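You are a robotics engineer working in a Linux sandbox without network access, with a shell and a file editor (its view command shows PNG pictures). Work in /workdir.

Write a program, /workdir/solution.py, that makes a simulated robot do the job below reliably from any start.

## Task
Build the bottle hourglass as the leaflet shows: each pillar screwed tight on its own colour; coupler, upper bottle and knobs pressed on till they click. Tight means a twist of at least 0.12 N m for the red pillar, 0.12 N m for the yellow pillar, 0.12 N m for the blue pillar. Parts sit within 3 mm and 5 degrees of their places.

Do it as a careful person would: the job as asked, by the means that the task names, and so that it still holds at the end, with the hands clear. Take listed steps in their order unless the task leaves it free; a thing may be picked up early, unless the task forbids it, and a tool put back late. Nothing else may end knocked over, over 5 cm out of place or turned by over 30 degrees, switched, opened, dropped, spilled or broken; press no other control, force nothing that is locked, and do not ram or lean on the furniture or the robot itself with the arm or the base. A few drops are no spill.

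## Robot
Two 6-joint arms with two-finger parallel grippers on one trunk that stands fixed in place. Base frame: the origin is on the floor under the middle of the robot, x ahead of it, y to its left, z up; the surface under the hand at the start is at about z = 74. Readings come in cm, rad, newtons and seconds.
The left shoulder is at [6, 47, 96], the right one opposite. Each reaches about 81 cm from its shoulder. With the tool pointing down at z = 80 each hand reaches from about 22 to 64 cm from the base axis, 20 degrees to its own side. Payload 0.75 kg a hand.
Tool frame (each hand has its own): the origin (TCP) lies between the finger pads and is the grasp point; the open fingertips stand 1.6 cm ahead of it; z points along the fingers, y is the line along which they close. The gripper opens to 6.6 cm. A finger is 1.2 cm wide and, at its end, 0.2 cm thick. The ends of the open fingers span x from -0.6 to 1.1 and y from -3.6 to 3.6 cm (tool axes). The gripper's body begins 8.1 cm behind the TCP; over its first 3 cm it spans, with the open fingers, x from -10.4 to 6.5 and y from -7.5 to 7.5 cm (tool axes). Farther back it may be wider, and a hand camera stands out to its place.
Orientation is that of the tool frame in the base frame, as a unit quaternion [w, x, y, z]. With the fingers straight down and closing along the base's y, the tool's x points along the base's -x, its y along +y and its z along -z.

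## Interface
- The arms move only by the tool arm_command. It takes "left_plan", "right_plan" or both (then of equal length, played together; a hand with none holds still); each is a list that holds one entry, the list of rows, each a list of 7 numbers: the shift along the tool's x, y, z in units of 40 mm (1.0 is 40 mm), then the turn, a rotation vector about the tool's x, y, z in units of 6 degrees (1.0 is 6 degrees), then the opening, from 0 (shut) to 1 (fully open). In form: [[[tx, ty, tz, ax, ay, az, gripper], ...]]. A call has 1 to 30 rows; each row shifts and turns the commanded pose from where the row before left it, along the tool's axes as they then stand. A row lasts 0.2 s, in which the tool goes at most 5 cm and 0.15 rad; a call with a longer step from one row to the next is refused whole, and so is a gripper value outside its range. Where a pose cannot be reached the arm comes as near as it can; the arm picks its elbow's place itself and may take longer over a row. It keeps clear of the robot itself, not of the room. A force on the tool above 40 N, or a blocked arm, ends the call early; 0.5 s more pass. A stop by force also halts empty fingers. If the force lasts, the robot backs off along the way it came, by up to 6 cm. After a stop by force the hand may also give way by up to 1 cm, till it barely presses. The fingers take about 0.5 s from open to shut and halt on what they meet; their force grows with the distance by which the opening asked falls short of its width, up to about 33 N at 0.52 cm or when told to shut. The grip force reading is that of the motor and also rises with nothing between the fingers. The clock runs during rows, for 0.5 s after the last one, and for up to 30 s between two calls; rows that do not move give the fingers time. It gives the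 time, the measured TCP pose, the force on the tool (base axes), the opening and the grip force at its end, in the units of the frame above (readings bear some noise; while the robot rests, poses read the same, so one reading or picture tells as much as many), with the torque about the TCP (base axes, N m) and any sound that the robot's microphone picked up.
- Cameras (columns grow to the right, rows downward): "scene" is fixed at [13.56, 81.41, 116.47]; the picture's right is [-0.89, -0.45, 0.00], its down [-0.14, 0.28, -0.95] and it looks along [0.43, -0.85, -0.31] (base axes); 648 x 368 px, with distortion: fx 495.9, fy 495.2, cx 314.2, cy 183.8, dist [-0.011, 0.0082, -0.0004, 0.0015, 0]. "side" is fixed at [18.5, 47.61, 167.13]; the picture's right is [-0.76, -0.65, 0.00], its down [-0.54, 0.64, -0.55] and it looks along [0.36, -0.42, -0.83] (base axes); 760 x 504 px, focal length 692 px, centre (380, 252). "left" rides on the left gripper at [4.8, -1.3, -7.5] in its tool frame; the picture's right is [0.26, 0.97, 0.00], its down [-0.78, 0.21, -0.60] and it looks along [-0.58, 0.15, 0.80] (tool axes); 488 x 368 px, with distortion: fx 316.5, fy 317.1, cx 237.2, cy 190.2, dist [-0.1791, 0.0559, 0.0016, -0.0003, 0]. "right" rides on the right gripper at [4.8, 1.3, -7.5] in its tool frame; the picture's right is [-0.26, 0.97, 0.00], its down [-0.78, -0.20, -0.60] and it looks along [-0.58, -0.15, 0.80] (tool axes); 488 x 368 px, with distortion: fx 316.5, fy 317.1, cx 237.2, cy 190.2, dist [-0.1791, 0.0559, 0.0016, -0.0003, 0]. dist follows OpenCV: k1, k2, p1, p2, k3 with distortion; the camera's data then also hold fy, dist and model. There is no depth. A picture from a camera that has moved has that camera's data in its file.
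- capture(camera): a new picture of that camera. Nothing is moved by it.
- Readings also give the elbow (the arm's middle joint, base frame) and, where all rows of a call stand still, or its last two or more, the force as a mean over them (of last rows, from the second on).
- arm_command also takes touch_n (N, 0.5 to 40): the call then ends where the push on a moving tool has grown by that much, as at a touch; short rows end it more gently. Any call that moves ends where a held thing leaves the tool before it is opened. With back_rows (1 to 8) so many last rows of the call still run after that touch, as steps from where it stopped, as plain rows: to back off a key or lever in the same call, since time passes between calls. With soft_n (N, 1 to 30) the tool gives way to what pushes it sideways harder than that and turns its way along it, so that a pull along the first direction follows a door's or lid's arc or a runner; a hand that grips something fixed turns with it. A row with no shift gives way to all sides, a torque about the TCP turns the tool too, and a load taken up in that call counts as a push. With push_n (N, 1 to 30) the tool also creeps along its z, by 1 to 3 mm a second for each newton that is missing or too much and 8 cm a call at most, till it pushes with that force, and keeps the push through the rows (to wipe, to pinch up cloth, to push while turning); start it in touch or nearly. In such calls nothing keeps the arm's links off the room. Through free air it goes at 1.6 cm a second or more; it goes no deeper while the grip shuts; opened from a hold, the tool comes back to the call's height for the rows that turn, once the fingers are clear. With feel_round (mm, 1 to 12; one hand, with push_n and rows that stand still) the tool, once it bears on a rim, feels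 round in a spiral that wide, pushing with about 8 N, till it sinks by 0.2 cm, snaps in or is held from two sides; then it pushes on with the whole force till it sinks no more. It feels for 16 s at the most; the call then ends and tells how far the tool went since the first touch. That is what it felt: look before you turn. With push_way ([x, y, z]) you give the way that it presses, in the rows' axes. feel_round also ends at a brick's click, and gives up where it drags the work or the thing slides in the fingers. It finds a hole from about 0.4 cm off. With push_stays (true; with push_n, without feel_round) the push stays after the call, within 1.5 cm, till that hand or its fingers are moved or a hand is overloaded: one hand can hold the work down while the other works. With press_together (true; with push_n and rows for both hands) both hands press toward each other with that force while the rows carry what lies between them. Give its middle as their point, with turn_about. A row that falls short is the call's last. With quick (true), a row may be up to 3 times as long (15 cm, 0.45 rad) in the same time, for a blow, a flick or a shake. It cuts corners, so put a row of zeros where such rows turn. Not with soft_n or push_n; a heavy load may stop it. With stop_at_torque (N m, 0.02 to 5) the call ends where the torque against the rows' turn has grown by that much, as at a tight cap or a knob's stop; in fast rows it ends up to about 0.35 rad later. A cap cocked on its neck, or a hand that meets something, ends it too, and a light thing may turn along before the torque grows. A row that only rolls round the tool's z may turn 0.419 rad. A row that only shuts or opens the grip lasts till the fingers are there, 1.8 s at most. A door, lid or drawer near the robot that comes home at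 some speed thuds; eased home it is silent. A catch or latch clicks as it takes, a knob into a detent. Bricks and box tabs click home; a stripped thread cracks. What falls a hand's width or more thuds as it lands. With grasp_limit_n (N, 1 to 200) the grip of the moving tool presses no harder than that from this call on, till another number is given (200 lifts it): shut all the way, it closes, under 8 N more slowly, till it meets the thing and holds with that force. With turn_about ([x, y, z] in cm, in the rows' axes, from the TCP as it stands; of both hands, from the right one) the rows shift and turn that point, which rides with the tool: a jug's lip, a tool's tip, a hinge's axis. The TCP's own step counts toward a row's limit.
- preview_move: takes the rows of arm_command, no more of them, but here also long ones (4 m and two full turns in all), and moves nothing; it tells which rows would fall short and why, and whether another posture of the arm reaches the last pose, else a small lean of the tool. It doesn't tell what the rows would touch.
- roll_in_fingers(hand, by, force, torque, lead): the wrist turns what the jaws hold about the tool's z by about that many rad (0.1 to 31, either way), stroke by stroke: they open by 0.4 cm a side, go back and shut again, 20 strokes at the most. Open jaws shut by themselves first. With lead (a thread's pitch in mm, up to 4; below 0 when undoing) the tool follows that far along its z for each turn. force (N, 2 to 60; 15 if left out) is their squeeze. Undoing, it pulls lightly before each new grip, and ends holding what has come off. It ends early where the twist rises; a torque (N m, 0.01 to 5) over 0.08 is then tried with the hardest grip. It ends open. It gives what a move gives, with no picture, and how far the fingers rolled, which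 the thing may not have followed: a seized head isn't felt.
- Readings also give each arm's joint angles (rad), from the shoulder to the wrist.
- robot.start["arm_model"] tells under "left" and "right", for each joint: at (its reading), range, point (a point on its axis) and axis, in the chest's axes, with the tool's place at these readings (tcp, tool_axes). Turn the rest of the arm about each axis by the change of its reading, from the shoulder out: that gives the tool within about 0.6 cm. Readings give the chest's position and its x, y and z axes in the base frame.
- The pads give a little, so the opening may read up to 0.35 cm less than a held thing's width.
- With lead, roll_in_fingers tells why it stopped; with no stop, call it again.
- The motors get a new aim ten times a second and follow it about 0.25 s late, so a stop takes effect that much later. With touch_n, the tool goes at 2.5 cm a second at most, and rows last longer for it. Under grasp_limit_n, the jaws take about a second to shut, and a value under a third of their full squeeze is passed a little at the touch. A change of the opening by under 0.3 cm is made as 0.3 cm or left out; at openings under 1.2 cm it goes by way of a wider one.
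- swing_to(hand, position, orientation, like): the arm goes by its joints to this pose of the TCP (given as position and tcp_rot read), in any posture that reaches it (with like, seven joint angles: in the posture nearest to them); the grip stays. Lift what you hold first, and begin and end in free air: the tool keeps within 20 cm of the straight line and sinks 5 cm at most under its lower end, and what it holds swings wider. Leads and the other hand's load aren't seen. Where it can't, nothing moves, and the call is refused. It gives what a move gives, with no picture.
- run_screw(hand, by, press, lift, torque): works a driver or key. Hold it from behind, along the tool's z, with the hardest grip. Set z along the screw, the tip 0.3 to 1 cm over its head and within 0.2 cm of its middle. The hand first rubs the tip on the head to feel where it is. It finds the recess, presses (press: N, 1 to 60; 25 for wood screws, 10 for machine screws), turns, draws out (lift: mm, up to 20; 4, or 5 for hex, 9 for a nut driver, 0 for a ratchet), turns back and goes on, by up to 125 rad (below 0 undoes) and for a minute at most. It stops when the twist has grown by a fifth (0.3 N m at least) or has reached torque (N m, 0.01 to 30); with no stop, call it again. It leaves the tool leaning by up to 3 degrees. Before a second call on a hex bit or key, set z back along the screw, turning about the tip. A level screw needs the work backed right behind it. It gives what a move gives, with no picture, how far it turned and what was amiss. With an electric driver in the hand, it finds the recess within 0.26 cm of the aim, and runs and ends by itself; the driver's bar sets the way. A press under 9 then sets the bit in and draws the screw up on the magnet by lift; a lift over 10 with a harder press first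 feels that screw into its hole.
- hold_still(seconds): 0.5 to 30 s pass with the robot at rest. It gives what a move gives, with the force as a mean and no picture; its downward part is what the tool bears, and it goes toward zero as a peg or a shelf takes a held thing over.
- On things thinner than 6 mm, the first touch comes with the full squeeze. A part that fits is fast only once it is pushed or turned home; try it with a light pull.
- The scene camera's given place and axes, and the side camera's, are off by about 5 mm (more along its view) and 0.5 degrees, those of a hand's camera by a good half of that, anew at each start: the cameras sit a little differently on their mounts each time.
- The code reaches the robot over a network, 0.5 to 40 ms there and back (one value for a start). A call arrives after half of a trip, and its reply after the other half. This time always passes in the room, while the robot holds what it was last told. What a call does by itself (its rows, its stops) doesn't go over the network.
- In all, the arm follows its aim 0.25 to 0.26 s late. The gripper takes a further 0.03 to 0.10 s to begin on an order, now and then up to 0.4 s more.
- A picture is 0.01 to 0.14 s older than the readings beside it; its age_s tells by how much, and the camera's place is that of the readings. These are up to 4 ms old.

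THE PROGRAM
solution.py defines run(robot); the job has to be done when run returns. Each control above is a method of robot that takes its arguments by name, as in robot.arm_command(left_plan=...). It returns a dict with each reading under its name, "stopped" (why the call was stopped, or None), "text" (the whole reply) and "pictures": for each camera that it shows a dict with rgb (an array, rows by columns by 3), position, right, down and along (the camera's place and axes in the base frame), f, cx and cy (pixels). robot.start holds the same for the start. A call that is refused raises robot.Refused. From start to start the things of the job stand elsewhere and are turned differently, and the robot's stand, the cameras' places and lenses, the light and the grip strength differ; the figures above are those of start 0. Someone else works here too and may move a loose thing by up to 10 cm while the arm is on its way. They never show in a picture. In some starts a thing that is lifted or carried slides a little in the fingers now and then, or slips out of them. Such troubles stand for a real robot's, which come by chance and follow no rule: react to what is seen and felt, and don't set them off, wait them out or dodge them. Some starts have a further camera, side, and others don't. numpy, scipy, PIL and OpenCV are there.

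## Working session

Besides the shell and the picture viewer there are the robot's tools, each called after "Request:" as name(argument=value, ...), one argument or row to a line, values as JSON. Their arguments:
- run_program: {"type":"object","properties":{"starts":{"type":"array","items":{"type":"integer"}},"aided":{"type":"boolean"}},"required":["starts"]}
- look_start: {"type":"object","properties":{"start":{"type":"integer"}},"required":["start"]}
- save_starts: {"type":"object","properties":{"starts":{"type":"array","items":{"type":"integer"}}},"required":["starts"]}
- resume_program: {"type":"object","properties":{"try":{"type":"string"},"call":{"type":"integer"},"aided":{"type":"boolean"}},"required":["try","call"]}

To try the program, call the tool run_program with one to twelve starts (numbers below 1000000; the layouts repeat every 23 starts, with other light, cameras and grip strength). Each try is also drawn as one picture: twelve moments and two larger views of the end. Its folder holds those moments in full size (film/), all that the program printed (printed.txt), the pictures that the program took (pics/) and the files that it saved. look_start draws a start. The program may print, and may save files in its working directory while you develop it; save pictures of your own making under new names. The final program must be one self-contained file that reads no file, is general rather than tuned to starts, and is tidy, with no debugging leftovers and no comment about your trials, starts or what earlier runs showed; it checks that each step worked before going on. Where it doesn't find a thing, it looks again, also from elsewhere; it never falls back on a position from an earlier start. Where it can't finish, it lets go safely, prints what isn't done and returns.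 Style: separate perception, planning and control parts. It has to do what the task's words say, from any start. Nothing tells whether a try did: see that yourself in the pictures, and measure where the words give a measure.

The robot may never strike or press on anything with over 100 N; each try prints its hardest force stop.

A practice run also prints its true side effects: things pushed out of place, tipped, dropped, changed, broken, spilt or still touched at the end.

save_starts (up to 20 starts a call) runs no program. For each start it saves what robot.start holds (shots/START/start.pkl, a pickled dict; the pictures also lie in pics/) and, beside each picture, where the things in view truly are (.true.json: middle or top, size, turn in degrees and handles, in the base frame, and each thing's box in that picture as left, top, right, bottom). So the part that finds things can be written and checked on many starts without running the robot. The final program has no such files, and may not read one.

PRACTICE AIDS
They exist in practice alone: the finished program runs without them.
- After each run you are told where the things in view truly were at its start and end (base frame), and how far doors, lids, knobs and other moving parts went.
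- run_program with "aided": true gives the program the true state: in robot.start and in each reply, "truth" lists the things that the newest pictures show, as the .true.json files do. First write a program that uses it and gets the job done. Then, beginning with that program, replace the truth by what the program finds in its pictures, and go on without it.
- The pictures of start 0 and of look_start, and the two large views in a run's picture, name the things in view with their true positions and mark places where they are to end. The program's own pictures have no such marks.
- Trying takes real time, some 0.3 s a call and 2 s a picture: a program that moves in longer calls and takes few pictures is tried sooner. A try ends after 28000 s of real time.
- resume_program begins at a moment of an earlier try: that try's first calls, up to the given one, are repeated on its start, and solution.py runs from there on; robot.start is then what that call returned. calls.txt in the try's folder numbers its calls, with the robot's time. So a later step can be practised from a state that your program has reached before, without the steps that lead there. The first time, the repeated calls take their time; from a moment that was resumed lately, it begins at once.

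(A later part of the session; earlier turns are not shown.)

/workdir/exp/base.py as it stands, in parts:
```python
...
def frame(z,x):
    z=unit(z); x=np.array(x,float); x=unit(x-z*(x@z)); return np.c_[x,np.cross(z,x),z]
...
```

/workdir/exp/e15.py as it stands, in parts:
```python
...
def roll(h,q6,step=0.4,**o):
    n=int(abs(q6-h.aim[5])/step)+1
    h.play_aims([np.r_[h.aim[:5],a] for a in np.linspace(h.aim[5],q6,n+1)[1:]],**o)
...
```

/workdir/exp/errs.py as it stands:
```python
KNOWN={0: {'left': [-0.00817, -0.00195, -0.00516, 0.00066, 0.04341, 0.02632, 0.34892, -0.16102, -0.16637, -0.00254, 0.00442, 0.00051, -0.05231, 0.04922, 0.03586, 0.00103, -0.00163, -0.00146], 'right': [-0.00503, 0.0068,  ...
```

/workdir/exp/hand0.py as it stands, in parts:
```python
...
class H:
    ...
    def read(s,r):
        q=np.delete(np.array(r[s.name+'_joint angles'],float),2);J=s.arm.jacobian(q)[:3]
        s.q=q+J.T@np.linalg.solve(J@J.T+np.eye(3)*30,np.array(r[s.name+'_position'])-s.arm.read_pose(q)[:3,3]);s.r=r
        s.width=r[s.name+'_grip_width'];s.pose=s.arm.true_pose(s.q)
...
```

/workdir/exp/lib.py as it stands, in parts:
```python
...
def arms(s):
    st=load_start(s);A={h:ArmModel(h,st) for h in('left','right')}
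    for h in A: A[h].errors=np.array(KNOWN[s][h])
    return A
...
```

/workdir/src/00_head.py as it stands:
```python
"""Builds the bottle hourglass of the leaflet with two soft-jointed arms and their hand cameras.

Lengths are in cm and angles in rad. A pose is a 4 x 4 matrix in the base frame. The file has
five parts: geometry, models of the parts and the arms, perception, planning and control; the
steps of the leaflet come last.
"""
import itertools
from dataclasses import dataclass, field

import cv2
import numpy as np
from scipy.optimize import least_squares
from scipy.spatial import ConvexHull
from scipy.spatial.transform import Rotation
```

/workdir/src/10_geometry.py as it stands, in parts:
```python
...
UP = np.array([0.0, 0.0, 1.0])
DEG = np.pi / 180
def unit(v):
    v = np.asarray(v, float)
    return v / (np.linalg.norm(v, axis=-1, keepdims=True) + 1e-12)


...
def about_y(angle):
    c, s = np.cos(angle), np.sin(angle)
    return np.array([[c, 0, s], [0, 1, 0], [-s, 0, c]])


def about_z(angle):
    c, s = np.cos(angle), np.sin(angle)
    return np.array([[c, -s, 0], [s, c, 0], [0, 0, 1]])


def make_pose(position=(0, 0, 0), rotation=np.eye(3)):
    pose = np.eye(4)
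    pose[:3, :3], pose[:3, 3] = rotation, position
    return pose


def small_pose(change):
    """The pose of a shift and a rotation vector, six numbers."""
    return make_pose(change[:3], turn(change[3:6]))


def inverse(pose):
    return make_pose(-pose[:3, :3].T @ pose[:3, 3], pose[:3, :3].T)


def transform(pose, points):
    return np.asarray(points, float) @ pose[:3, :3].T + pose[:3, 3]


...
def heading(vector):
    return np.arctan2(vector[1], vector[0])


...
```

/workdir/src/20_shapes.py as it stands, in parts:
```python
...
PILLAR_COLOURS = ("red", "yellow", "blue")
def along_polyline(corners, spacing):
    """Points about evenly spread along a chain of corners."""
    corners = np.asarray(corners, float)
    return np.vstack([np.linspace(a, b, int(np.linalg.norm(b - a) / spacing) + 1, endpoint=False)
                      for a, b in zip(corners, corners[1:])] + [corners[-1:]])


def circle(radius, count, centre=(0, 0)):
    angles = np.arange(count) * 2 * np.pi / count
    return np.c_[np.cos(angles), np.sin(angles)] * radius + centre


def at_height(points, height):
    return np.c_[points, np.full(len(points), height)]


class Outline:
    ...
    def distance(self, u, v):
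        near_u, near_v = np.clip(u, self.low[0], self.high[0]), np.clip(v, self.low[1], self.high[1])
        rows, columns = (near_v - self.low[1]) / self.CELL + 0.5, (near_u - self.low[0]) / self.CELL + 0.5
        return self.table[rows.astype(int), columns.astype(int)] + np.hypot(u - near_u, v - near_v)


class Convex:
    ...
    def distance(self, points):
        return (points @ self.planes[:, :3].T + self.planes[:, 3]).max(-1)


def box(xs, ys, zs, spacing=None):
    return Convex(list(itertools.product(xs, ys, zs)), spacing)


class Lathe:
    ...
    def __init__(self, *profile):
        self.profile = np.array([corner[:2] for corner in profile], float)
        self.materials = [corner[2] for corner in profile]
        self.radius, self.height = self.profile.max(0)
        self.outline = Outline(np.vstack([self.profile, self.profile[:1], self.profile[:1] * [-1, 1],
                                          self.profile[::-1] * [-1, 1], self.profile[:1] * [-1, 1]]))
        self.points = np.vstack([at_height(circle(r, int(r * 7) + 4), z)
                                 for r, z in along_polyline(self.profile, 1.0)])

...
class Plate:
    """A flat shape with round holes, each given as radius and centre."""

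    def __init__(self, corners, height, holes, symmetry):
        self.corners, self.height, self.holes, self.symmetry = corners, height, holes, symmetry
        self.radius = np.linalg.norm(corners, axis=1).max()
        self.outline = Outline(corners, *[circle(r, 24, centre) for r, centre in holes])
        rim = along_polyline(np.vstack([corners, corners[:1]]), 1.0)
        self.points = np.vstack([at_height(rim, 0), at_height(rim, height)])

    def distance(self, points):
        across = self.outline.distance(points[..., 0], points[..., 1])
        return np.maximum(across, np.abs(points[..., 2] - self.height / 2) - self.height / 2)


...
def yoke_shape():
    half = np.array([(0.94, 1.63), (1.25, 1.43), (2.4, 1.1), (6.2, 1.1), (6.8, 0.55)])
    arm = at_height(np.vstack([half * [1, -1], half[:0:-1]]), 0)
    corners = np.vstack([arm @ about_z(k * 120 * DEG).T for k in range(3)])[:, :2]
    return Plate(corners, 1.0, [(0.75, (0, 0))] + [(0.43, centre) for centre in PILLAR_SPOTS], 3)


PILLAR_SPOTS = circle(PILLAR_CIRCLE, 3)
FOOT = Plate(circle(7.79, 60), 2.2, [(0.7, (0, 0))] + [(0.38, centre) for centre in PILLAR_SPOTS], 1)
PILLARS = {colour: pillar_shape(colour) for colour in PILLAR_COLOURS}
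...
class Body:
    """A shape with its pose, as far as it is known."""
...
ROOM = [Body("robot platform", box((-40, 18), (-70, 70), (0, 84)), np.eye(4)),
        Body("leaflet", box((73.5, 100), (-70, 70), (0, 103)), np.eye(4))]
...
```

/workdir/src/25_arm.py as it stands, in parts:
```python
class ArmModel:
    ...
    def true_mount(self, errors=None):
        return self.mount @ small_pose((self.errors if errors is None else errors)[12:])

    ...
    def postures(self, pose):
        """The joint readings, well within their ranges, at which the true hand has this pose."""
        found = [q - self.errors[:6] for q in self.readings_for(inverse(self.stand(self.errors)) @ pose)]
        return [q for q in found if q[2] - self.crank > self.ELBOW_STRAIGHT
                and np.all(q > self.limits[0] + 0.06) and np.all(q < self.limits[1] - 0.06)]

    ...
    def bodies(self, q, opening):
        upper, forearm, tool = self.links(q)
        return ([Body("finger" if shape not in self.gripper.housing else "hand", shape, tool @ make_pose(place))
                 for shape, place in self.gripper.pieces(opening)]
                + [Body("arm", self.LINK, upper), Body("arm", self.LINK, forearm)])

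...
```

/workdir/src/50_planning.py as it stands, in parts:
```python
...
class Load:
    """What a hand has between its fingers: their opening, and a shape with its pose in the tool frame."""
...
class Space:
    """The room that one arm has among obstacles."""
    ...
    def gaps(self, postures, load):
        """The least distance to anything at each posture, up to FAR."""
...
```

View /workdir/v/a.png

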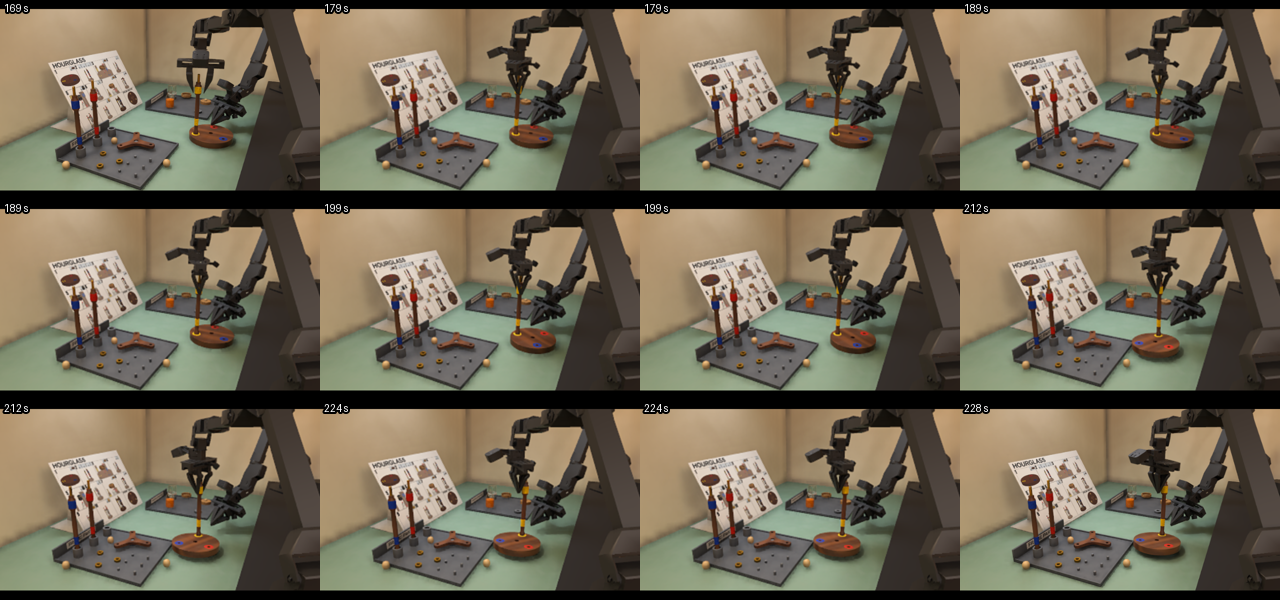

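```bash
cd /workdir
cat > src/30_vision.py <<'E'


# ======================================================================================
# Perception
# ======================================================================================

@dataclass
class Edges:
    """Points on the edges of a shape, each with a second point along its edge and a third on its face."""

    points: np.ndarray
    ahead: np.ndarray
    inside: np.ndarray
    materials: np.ndarray

    @staticmethod
    def of(points, along, inward, material):
        return Edges(points, points + 0.02 * unit(along), points + 0.02 * unit(inward), np.full(len(points), material))

    @staticmethod
    def joined(pieces):
        return Edges(*[np.concatenate(column) for column in zip(*[vars(p).values() for p in pieces])])

    def where(self, kept):
        return Edges(*[column[kept] for column in vars(self).values()])

    def moved(self, pose):
        return Edges(transform(pose, self.points), transform(pose, self.ahead), transform(pose, self.inside), self.materials)


def lathe_edges(shape, eye, spacing):
    """The rims, paint borders and side contours of a turned shape, as seen from an eye in its frame."""
    corners, pieces = shape.profile, []
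    steps = np.roll(corners, -1, axis=0) - corners
    normals = unit(steps[:, ::-1] * [1, -1])
    for k, (radius, height) in enumerate(corners):
        material, before = shape.materials[k], shape.materials[k - 1]
        if radius > 0:
            outward = at_height(circle(1, int(2 * np.pi * radius / spacing) + 6), 0)
            points, along = outward * radius + height * UP, np.cross(UP, outward)
            seen = [np.sum((eye - points) * (outward * r + z * UP), axis=1) > 0 for r, z in normals[[k - 1, k]]]
            bend = normals[k - 1] @ steps[k] / np.linalg.norm(steps[k])
            marked = seen[0] & seen[1] & (material != before or normals[k - 1] @ normals[k] < 0.7)
            faces = (before, -steps[k - 1]), (material, steps[k])
            for side, (face, (r, z)) in enumerate(faces):
                kept = seen[side] & ~seen[1 - side] & (bend < 0) | marked & (side == (before in DULL))
                pieces.append(Edges.of(points, along, outward * r + z * UP, face).where(kept))
        if normals[k, 0] > 0.2:
            count = int(np.linalg.norm(steps[k]) / spacing) + 1
            r, z = (corners[k] + np.outer((np.arange(count) + 0.5) / count, steps[k])).T
            cosine = (r - normals[k, 1] / normals[k, 0] * (eye[2] - z)) / max(np.hypot(*eye[:2]), 1e-6)
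            for way in (1, -1):
                angles = heading(eye) + way * np.arccos(np.clip(cosine, -1, 1))
                outward = np.c_[np.cos(angles), np.sin(angles), 0 * angles]
                pieces.append(Edges.of(outward * r[:, None] + np.outer(z, UP), outward * steps[k, 0] + steps[k, 1] * UP,
                                       -outward * normals[k, 0] - normals[k, 1] * UP, material).where(abs(cosine) < 0.97))
    return Edges.joined(pieces)


def plate_edges(shape, eye, spacing):
    """The outline of a plate and the holes and paint spots on the face that an eye in its frame sees."""
    near, far = (shape.height, 0) if eye[2] > shape.height / 2 else (0, shape.height)
    rim = along_polyline(np.vstack([shape.corners, shape.corners[:1]]), 1.5 * spacing)
    middles, along = (rim[1:] + rim[:-1]) / 2, at_height(np.diff(rim, axis=0), 0)
    inward = np.cross(UP, along)
    facing = np.sum((eye - at_height(middles, far)) * inward, axis=1) < 0
    pieces = [Edges.of(at_height(middles, near), along, inward, shape.material),
              Edges.of(at_height(middles, far), along, 0 * along + (near - far) * UP, shape.material).where(facing)]
    for radius, centre, material in [(*hole, "hole") for hole in shape.holes] + shape.spots:
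        outward = at_height(circle(1, int(2 * np.pi * radius / spacing) + 6), 0)
        pieces.append(Edges.of(outward * radius + [*centre, near], np.cross(UP, outward), -outward, material))
    return Edges.joined(pieces)


def hidden(points, eyes, bodies, margin):
    """Which points are hidden from their eyes, found by stepping along the lines of sight."""
    rays = eyes - points
    lengths = np.linalg.norm(rays, axis=1)
    rays, covered = rays / lengths[:, None], np.zeros(len(points), bool)
    for body in bodies:
        into = inverse(body.pose)
        starts, ways = transform(into, points), rays @ into[:3, :3].T + 1e-9
        bounds = np.array([body.shape.points.min(0) - 0.3, body.shape.points.max(0) + 0.3])
        crossings = np.sort((bounds[:, None] - starts) / ways, axis=0)
        first, last = np.maximum(crossings[0].max(1), 0.2), np.minimum(crossings[1].min(1), lengths - 2)
        rows = np.flatnonzero((first < last) & ~covered)
        if len(rows):
            travel = np.linspace(first[rows], last[rows], 8 + 2 * int((last - first)[rows].max()))
            distances = body.shape.distance(starts[rows] + travel[..., None] * ways[rows])
            covered[rows] = np.any(distances < np.minimum(margin, 0.25 * travel - 0.1), axis=0)
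    return covered


class Picture:
    """A picture with its camera, and the pieces of the robot that may be in the way."""

    def __init__(self, data, camera, robot_bodies):
        self.camera, self.robot_bodies = camera, robot_bodies
        self.focal = np.array([data["f"], data.get("fy", data["f"])])
        self.centre = np.array([data["cx"], data["cy"]])
        self.distortion = np.array(data.get("dist", np.zeros(5)), float)
        self.size = np.array(data["rgb"].shape[1::-1])
        self.rgb = cv2.GaussianBlur(data["rgb"].astype(np.float32), (0, 0), 0.7)
        dx, dy = [cv2.Sobel(self.rgb, cv2.CV_32F, *order, scale=1 / 8) for order in ((1, 0), (0, 1))]
        self.slopes = np.dstack([(dx * dx).sum(2), 2 * (dx * dy).sum(2), (dy * dy).sum(2)])

    def project(self, points, camera=None):
        """Pixels of points; those far out of view come to lie outside the picture."""
        seen = transform(inverse(self.camera if camera is None else camera), points)
        flat = np.clip(seen[..., :2] / np.maximum(seen[..., 2:], 0.01), -1.4, 1.4)
        k1, k2, p1, p2, k3 = self.distortion
        x, y = flat[..., 0], flat[..., 1]
        r = x * x + y * y
        skew = np.stack([2 * p1 * x * y + p2 * (r + 2 * x * x), p1 * (r + 2 * y * y) + 2 * p2 * x * y], axis=-1)
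        return (flat * (1 + r * (k1 + r * (k2 + r * k3)))[..., None] + skew) * self.focal + self.centre

    def on_level(self, pixels, height):
        """The points at a height that are seen at these pixels."""
        matrix = np.array([[self.focal[0], 0, self.centre[0]], [0, self.focal[1], self.centre[1]], [0, 0, 1]])
        flat = cv2.undistortPoints(np.asarray(pixels, float).reshape(-1, 1, 2), matrix, self.distortion)[:, 0]
        rays = at_height(flat, 1) @ self.camera[:3, :3].T
        return self.camera[:3, 3] + rays * (height - self.camera[2, 3]) / np.minimum(rays[:, 2:], -0.01)

    def within(self, pixels, border=3):
        return np.all((pixels > border) & (pixels < self.size - border), axis=-1)

    def shows(self, points, others=()):
        shown = self.within(self.project(points))
        shown[shown] = ~hidden(points[shown], self.camera[:3, 3], [*self.robot_bodies, *others], 0.15)
        return shown

    def edges(self, body, others, step=4.0):
        """The edges of a body that are in view, about `step` pixels apart."""
        eye = transform(inverse(body.pose), self.camera[:3, 3])
        spacing = step * np.linalg.norm(self.camera[:3, 3] - body.middle) / self.focal[0]
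        edges = Edges.joined([(lathe_edges if isinstance(look, Lathe) else plate_edges)(look, eye, spacing)
                              for look in body.shape.looks]).moved(body.pose)
        edges = edges.where(~hidden(edges.points, self.camera[:3, 3], opaque([body]), -0.07))
        return edges.where(self.shows(edges.points, opaque([other for other in others if other is not body])))

    def trace(self, edges):
        """The pixels of edges, and their normals in the picture, pointing off their faces."""
        pixels = self.project(edges.points)
        normals = unit(self.project(edges.ahead) - pixels)[:, ::-1] * [1, -1]
        return pixels, normals * np.where(np.sum(normals * (self.project(edges.inside) - pixels), axis=1) > 0, -1, 1)[:, None]

    def vote(self, edges, reach):
        """The shift in pixels, up to `reach`, at which the edges fit the picture best, and how well."""
        pixels, normals = self.trace(edges)
        ticks = np.arange(-int(reach), int(reach) + 1) * 1.0
        shifts = np.stack(np.meshgrid(ticks, ticks), axis=-1).reshape(-1, 2)
        spots = pixels[:, None] + shifts
        slopes, (x, y) = sample(self.slopes, spots), normals.T[..., None]
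        across = slopes[..., 0] * x * x + slopes[..., 1] * x * y + slopes[..., 2] * y * y
        strength = np.sqrt(np.maximum(1.7 * across - 0.7 * (slopes[..., 0] + slopes[..., 2]), 0))
        fits = strength / (strength + 5) * self.likeness(edges.materials, spots - 1.5 * normals[:, None])
        scores = fits.mean(0) * (1 - 0.15 * np.sum(shifts ** 2, axis=1) / max(reach, 1) ** 2)
        return shifts[scores.argmax()], scores.max()

    def likeness(self, materials, spots):
        """How well the colours at some pixels suit the materials, one material for each row of them."""
        found = np.ones(spots.shape[:2])
        for material in set(materials) & set(COLOURS):
            found[materials == material] = 0.25 + 0.75 * sample(self.map(material), spots[materials == material])
        return found

    def map(self, material):
        return colour_likeness(self.rgb, material)

    def match(self, edges, reach, shift=(0, 0)):
        """For each edge, the offset along its normal to the step in colour that suits it best, and a weight."""
        pixels, normals = self.trace(edges)
        ticks = np.arange(-np.ceil(reach) - 1, np.ceil(reach) + 1.1, 0.5)
        spots = (pixels + shift)[:, None] + ticks[:, None] * normals[:, None]
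        colours = sum(sample(self.rgb, spots + side * normals[:, None, ::-1] * [1, -1], cv2.INTER_CUBIC)
                      for side in (-1, 0, 1)) / 3
        slopes = np.linalg.norm(colours[:, 2:] - colours[:, :-2], axis=2)
        before, slope, after = slopes[:, :-2], slopes[:, 1:-1], slopes[:, 2:]
        weights = ((slope >= before) & (slope > after) & (slope > 2)) * slope / (slope + 6)
        weights *= self.likeness(edges.materials, spots[:, 2:-2] - 1.5 * normals[:, None])
        best = np.arange(len(pixels)), np.argmax(weights * np.exp(-0.7 * (ticks[2:-2] / reach) ** 2), axis=1)
        finer = 0.25 * (before - after)[best] / np.minimum((before - 2 * slope + after)[best], -1e-6)
        return ticks[2:-2][best[1]] + np.clip(finer, -0.3, 0.3) + normals @ shift, weights[best]


def sample(image, spots, interpolation=cv2.INTER_LINEAR):
    return cv2.remap(image, spots.astype(np.float32), None, interpolation, borderMode=cv2.BORDER_REPLICATE)


def opaque(bodies):
    return [Body(body.name, look, body.pose) for body in bodies for look in body.shape.looks if not look.clear]


@dataclass
class Guess:
    """Bodies that move as one, and the spread of their shift and of their turn about a pivot, along some axes."""

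    bodies: list
    spread: np.ndarray
    pivot: np.ndarray = None
    axes: np.ndarray = field(default_factory=lambda: np.eye(3))
    support: list = None
    doubt: np.ndarray = None


class Fit:
    """Moves guessed bodies, and the cameras a little, till their edges lie on the edges in the pictures."""

    CAMERA_SPREAD = np.array([0.12] * 3 + [0.2 * DEG] * 3)
    REACHES = (3.5, 3.0, 2.5, 2.0, 2.0)
    EDGE_NOISE = 0.5

    def __init__(self, pictures, guesses, others=(), camera_spread=CAMERA_SPREAD):
        self.pictures, self.guesses = pictures, guesses
        self.others = list({*others, *[body for guess in guesses for body in guess.bodies]})
        self.pivots = [guess.bodies[0].middle if guess.pivot is None else guess.pivot for guess in guesses]
        self.pivots += [picture.camera[:3, 3] for picture in pictures]
        scales = [np.kron(np.eye(2), guess.axes) / guess.spread for guess in guesses]
        self.prior = block_diag(*[scale @ scale.T for scale in scales], *[np.diag(camera_spread ** -2)] * len(pictures))
        self.changes = np.zeros((len(self.pivots), 6))
        self.leeway = [np.linalg.norm(guess.spread[:3]) + np.linalg.norm(camera_spread[:3]) for guess in guesses]

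    def run(self):
        for stage, reach in enumerate(self.REACHES):
            pairs = []
            for (i, guess), (k, picture) in itertools.product(enumerate(self.guesses), enumerate(self.pictures)):
                edges = Edges.joined([picture.edges(body, self.others) for body in guess.bodies])
                if len(edges.points) < 8:
                    continue
                scale = picture.focal[0] / np.linalg.norm(edges.points.mean(0) - picture.camera[:3, 3])
                shift = picture.vote(edges, min(1.3 * self.leeway[i] * scale + 2, 28))[0] if stage == 0 else np.zeros(2)
                pixels, normals = picture.trace(edges)
                offsets, weights = picture.match(edges, reach, shift)
                pairs.append([i, k, edges.points, normals, np.sum(pixels * normals, axis=1) + offsets, weights])
            for softness in (8 if stage == 0 else reach / 2, reach / 2, reach / 3):
                misses = self.improve(pairs, softness)
        for i, guess in enumerate(self.guesses):
            fits = [(np.abs(miss) < 1) & (pair[5] > 0.15) for pair, miss in zip(pairs, misses) if pair[0] == i]
            guess.support = np.concatenate(fits + [np.zeros(0, bool)])
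        return self

    def improve(self, pairs, softness):
        """One Gauss-Newton step; it gives each edge's miss in pixels."""
        normal, gradient, misses = self.prior.copy(), self.prior @ self.changes.ravel(), []
        for i, k, points, normals, targets, weights in pairs:
            picture, j = self.pictures[k], len(self.guesses) + k
            offsets = np.sum(picture.project(points + 0.01 * np.eye(4, 3)[:, None]) * normals, axis=2)
            slopes, miss = (offsets[:3] - offsets[3]).T / 0.01, offsets[3] - targets
            jacobian = np.zeros((len(points), *self.changes.shape))
            jacobian[:, i] = np.c_[slopes, np.cross(points - self.pivots[i], slopes)]
            jacobian[:, j] = -np.c_[slopes, np.cross(points - self.pivots[j], slopes)]
            jacobian = jacobian.reshape(len(points), -1)
            weighted = jacobian.T * weights / (1 + (miss / softness) ** 2) ** 2 / self.EDGE_NOISE ** 2
            normal, gradient = normal + weighted @ jacobian, gradient + weighted @ miss
            misses.append(miss)
        self.covariance = np.linalg.inv(normal)
        steps = -(self.covariance @ gradient).reshape(-1, 6)
        motions = [make_pose(pivot) @ small_pose(step) @ make_pose(-pivot) for pivot, step in zip(self.pivots, steps)]
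        for guess, motion in zip(self.guesses, motions):
            for body in guess.bodies:
                body.pose = motion @ body.pose
        for picture, motion in zip(self.pictures, motions[len(self.guesses):]):
            picture.camera = motion @ picture.camera
        for pair in pairs:
            pair[2] = transform(motions[pair[0]], pair[2])
        self.changes, self.pivots = self.changes + steps, self.pivots + steps[:, :3]
        return misses
E
cat > src/28_colours.py <<'E'


DULL = ("wood", "black", "glass")
COLOURS = {}
E
python - <<'E'
s=open('/workdir/src/20_shapes.py').read()
s=s.replace('''        self.radius, self.height = self.profile.max(0)
''','''        self.radius, self.height = self.profile.max(0)
        self.looks, self.clear = [self], "glass" in self.materials
''')
s=s.replace('''    """A flat shape with round holes, each given as radius and centre."""

    def __init__(self, corners, height, holes, symmetry):
        self.corners, self.height, self.holes, self.symmetry = corners, height, holes, symmetry
''','''    """A flat shape with round holes, each as radius and centre, and round spots of other materials."""

    def __init__(self, corners, height, material, symmetry=1, holes=(), spots=()):
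        self.corners, self.height, self.material, self.symmetry = corners, height, material, symmetry
        self.holes, self.spots, self.looks, self.clear = list(holes), list(spots), [self], False
''')
s=s.replace('''Plate(corners, 1.0, [(0.75, (0, 0))] + [(0.43, centre) for centre in PILLAR_SPOTS], 3)''','''Plate(corners, 1.0, "wood", 3, [(0.75, (0, 0))] + [(0.43, centre) for centre in PILLAR_SPOTS])''')
s=s.replace('''FOOT = Plate(circle(7.79, 60), 2.2, [(0.7, (0, 0))] + [(0.38, centre) for centre in PILLAR_SPOTS], 1)''','''FOOT = Plate(circle(7.8, 90), 2.2, "wood", 1, [(0.7, (0, 0))] + [(0.38, centre) for centre in PILLAR_SPOTS],
             [(1.455, centre, colour) for centre, colour in zip(PILLAR_SPOTS, PILLAR_COLOURS)])''')
open('/workdir/src/20_shapes.py','w').write(s)
s=open('/workdir/src/00_head.py').read()
s=s.replace('from scipy.optimize','from scipy.linalg import block_diag\nfrom scipy.optimize')
open('/workdir/src/00_head.py','w').write(s)
s=open('/workdir/src/50_planning.py').read()
s+='''

def view_postures(arm, target, distance, swerve, elevation, roll):
    """The postures from which the camera looks at a target, swerved from the shoulder's line to it."""
    along = about_z(heading(target - arm.shoulder) + swerve) @ about_y(elevation)[:, 0]
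    down = unit(UP - along * along[2])
    camera = make_pose(target - distance * along, np.c_[np.cross(down, along), down, along] @ about_z(roll))
    return [q for q in arm.postures(camera @ inverse(arm.true_mount())) if abs(q[3]) < 2.2 and abs(q[5]) < 2.7]
'''
open('/workdir/src/50_planning.py','w').write(s)
E
cat > exp/a17.py <<'E'
exec(open('/workdir/exp/lib.py').read())
A=arms(0);UN=[Body('u',box((18,100),(-80,80),(0,99)),np.eye(4))]
def best(a,t,sw,el,roll):
    sp=Space(a,ROOM+UN)
    for d in range(24,56,2):
        for q in view_postures(a,np.array(t,float),d,sw*DEG,el*DEG,roll*DEG):
            if sp.gaps([q],Load(6.6))[0]>2.5: return d,q
for h in A:
    a=A[h]
    for t in ([50,-4,76],[57,-11*a.side,76],[42,0,76]):
        for v in ((0,55,0),(30,50,40),(-30,50,-40),(0,40,0),(0,70,0),(0,65,90),(0,65,-90),(20,70,150),(35,45,-30),(-35,45,30)):
            r=best(a,t,*v);print(h,t,v,r)
        if h=='right': break
E
python exp/a17.py
```

```text
left [50, -4, 76] (0, 55, 0) (44, array([ 0.87,  0.4 ,  1.07, -0.01,  1.66, -0.28]))
left [50, -4, 76] (30, 50, 40) (48, array([ 1.3 ,  0.56,  0.84, -0.41,  1.92, -0.01]))
left [50, -4, 76] (-30, 50, -40) (48, array([ 0.45,  0.55,  0.85,  0.39,  1.91, -0.56]))
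left [50, -4, 76] (0, 40, 0) (54, array([ 0.88, -0.27,  1.93, -0.01,  1.21, -0.27]))
left [50, -4, 76] (0, 70, 0) None
left [50, -4, 76] (0, 65, 90) (40, array([ 1.11,  0.46,  1.17, -0.75,  1.3 , -1.36]))
left [50, -4, 76] (0, 65, -90) (42, array([0.63, 0.42, 1.18, 0.73, 1.33, 0.82]))
left [50, -4, 76] (20, 70, 150) (40, array([ 1.18,  0.42,  1.29, -0.94,  1.01, -1.86]))
left [50, -4, 76] (35, 45, -30) (50, array([ 1.25,  0.11,  1.52, -0.02,  1.1 ,  1.11]))
left [50, -4, 76] (-35, 45, 30) (50, array([ 0.5 ,  0.11,  1.52, -0.  ,  1.1 , -1.67]))
left [57, -11, 76] (0, 55, 0) None
left [57, -11, 76] (30, 50, 40) None
left [57, -11, 76] (-30, 50, -40) None
left [57, -11, 76] (0, 40, 0) (54, array([ 0.86,  0.05,  1.58, -0.01,  1.24, -0.28]))
left [57, -11, 76] (0, 70, 0) None
left [57, -11, 76] (0, 65, 90) None
left [57, -11, 76] (0, 65, -90) None
left [57, -11, 76] (20, 70, 150) None
left [57, -11, 76] (35, 45, -30) (50, array([1.17, 0.46, 1.01, 0.01, 1.27, 1.03]))
left [57, -11, 76] (-35, 45, 30) (50, array([ 0.56,  0.46,  1.01, -0.03,  1.27, -1.59]))
left [42, 0, 76] (0, 55, 0) (44, array([ 0.93,  0.1 ,  1.5 , -0.01,  1.53, -0.28]))
left [42, 0, 76] (30, 50, 40) (48, array([ 1.43,  0.25,  1.32, -0.37,  1.78,  0.14]))
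left [42, 0, 76] (-30, 50, -40) (48, array([ 0.43,  0.24,  1.33,  0.35,  1.77, -0.7 ]))
left [42, 0, 76] (0, 40, 0) (54, array([ 0.94, -0.55,  2.14, -0.01,  1.27, -0.27]))
left [42, 0, 76] (0, 70, 0) None
left [42, 0, 76] (0, 65, 90) (40, array([ 1.22,  0.18,  1.58, -0.78,  1.23, -1.22]))
left [42, 0, 76] (0, 65, -90) (42, array([0.64, 0.14, 1.58, 0.76, 1.26, 0.69]))
left [42, 0, 76] (20, 70, 150) (40, array([ 1.3 ,  0.16,  1.67, -1.01,  0.99, -1.7 ]))
left [42, 0, 76] (35, 45, -30) (50, array([ 1.41, -0.13,  1.81, -0.05,  1.06,  1.22]))
left [42, 0, 76] (-35, 45, 30) (50, array([ 0.46, -0.14,  1.81,  0.04,  1.06, -1.77]))
right [50, -4, 76] (0, 55, 0) (42, array([ 0.78,  0.26,  1.33, -0.05,  1.63, -0.25]))
right [50, -4, 76] (30, 50, 40) (46, array([ 0.34,  0.38,  1.16,  0.32,  1.87, -0.61]))
right [50, -4, 76] (-30, 50, -40) (46, array([ 1.23,  0.39,  1.15, -0.42,  1.87,  0.1 ]))
right [50, -4, 76] (0, 40, 0) (52, array([ 0.78, -0.38,  2.06, -0.05,  1.28, -0.25]))
right [50, -4, 76] (0, 70, 0) None
right [50, -4, 76] (0, 65, 90) (42, array([0.51, 0.24, 1.43, 0.71, 1.37, 0.76]))
right [50, -4, 76] (0, 65, -90) (40, array([ 1.05,  0.29,  1.43, -0.81,  1.34, -1.25]))
right [50, -4, 76] (20, 70, 150) (40, array([0.45, 0.25, 1.54, 0.93, 1.07, 1.22]))
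right [50, -4, 76] (35, 45, -30) (50, array([ 0.36, -0.04,  1.7 , -0.03,  1.16, -1.7 ]))
right [50, -4, 76] (-35, 45, 30) (50, array([ 1.21, -0.04,  1.7 , -0.07,  1.16,  1.19]))
```

```bash
cd /workdir && ls && wc -l src/* && ls exp tools runs
```

```text
exp
mk.sh
pics
runs
shots
solution.py
src
start0
tools
v
   16 src/00_head.py
   97 src/10_geometry.py
  197 src/20_shapes.py
  141 src/25_arm.py
    4 src/28_colours.py
  267 src/30_vision.py
  179 src/50_planning.py
  197 src/60_hand.py
 1098 total
exp:
a10.py
a11.py
a12.py
a13.py
a14.py
a15.py
a16.py
a17.py
a4.py
a5.py
a6.py
a7.py
a8.py
a9.py
base.py
cal.pkl
cal.py
cal2.py
cal3.py
dev.py
e1.py
e10.py
e11.py
e12.py
e13.py
e14.py
e15.py
e2.py
e3.py
e4.py
e5.py
e6.py
e7.py
e8.py
e9.py
errs.py
grid.py
hand0.py
lib.py

runs:
003_start0
004_start0
005_start0
005_start1
005_start23
006_start0
007_start0
008_start0
009_start0
010_start0
011_start0
012_start0
013_start0
014_start0
015_start0
016_start0
017_start0
018_start0
019_start0
020_start0
021_start0
022_start0
023_start0

tools:
crop.py
mont.py
show.py
```

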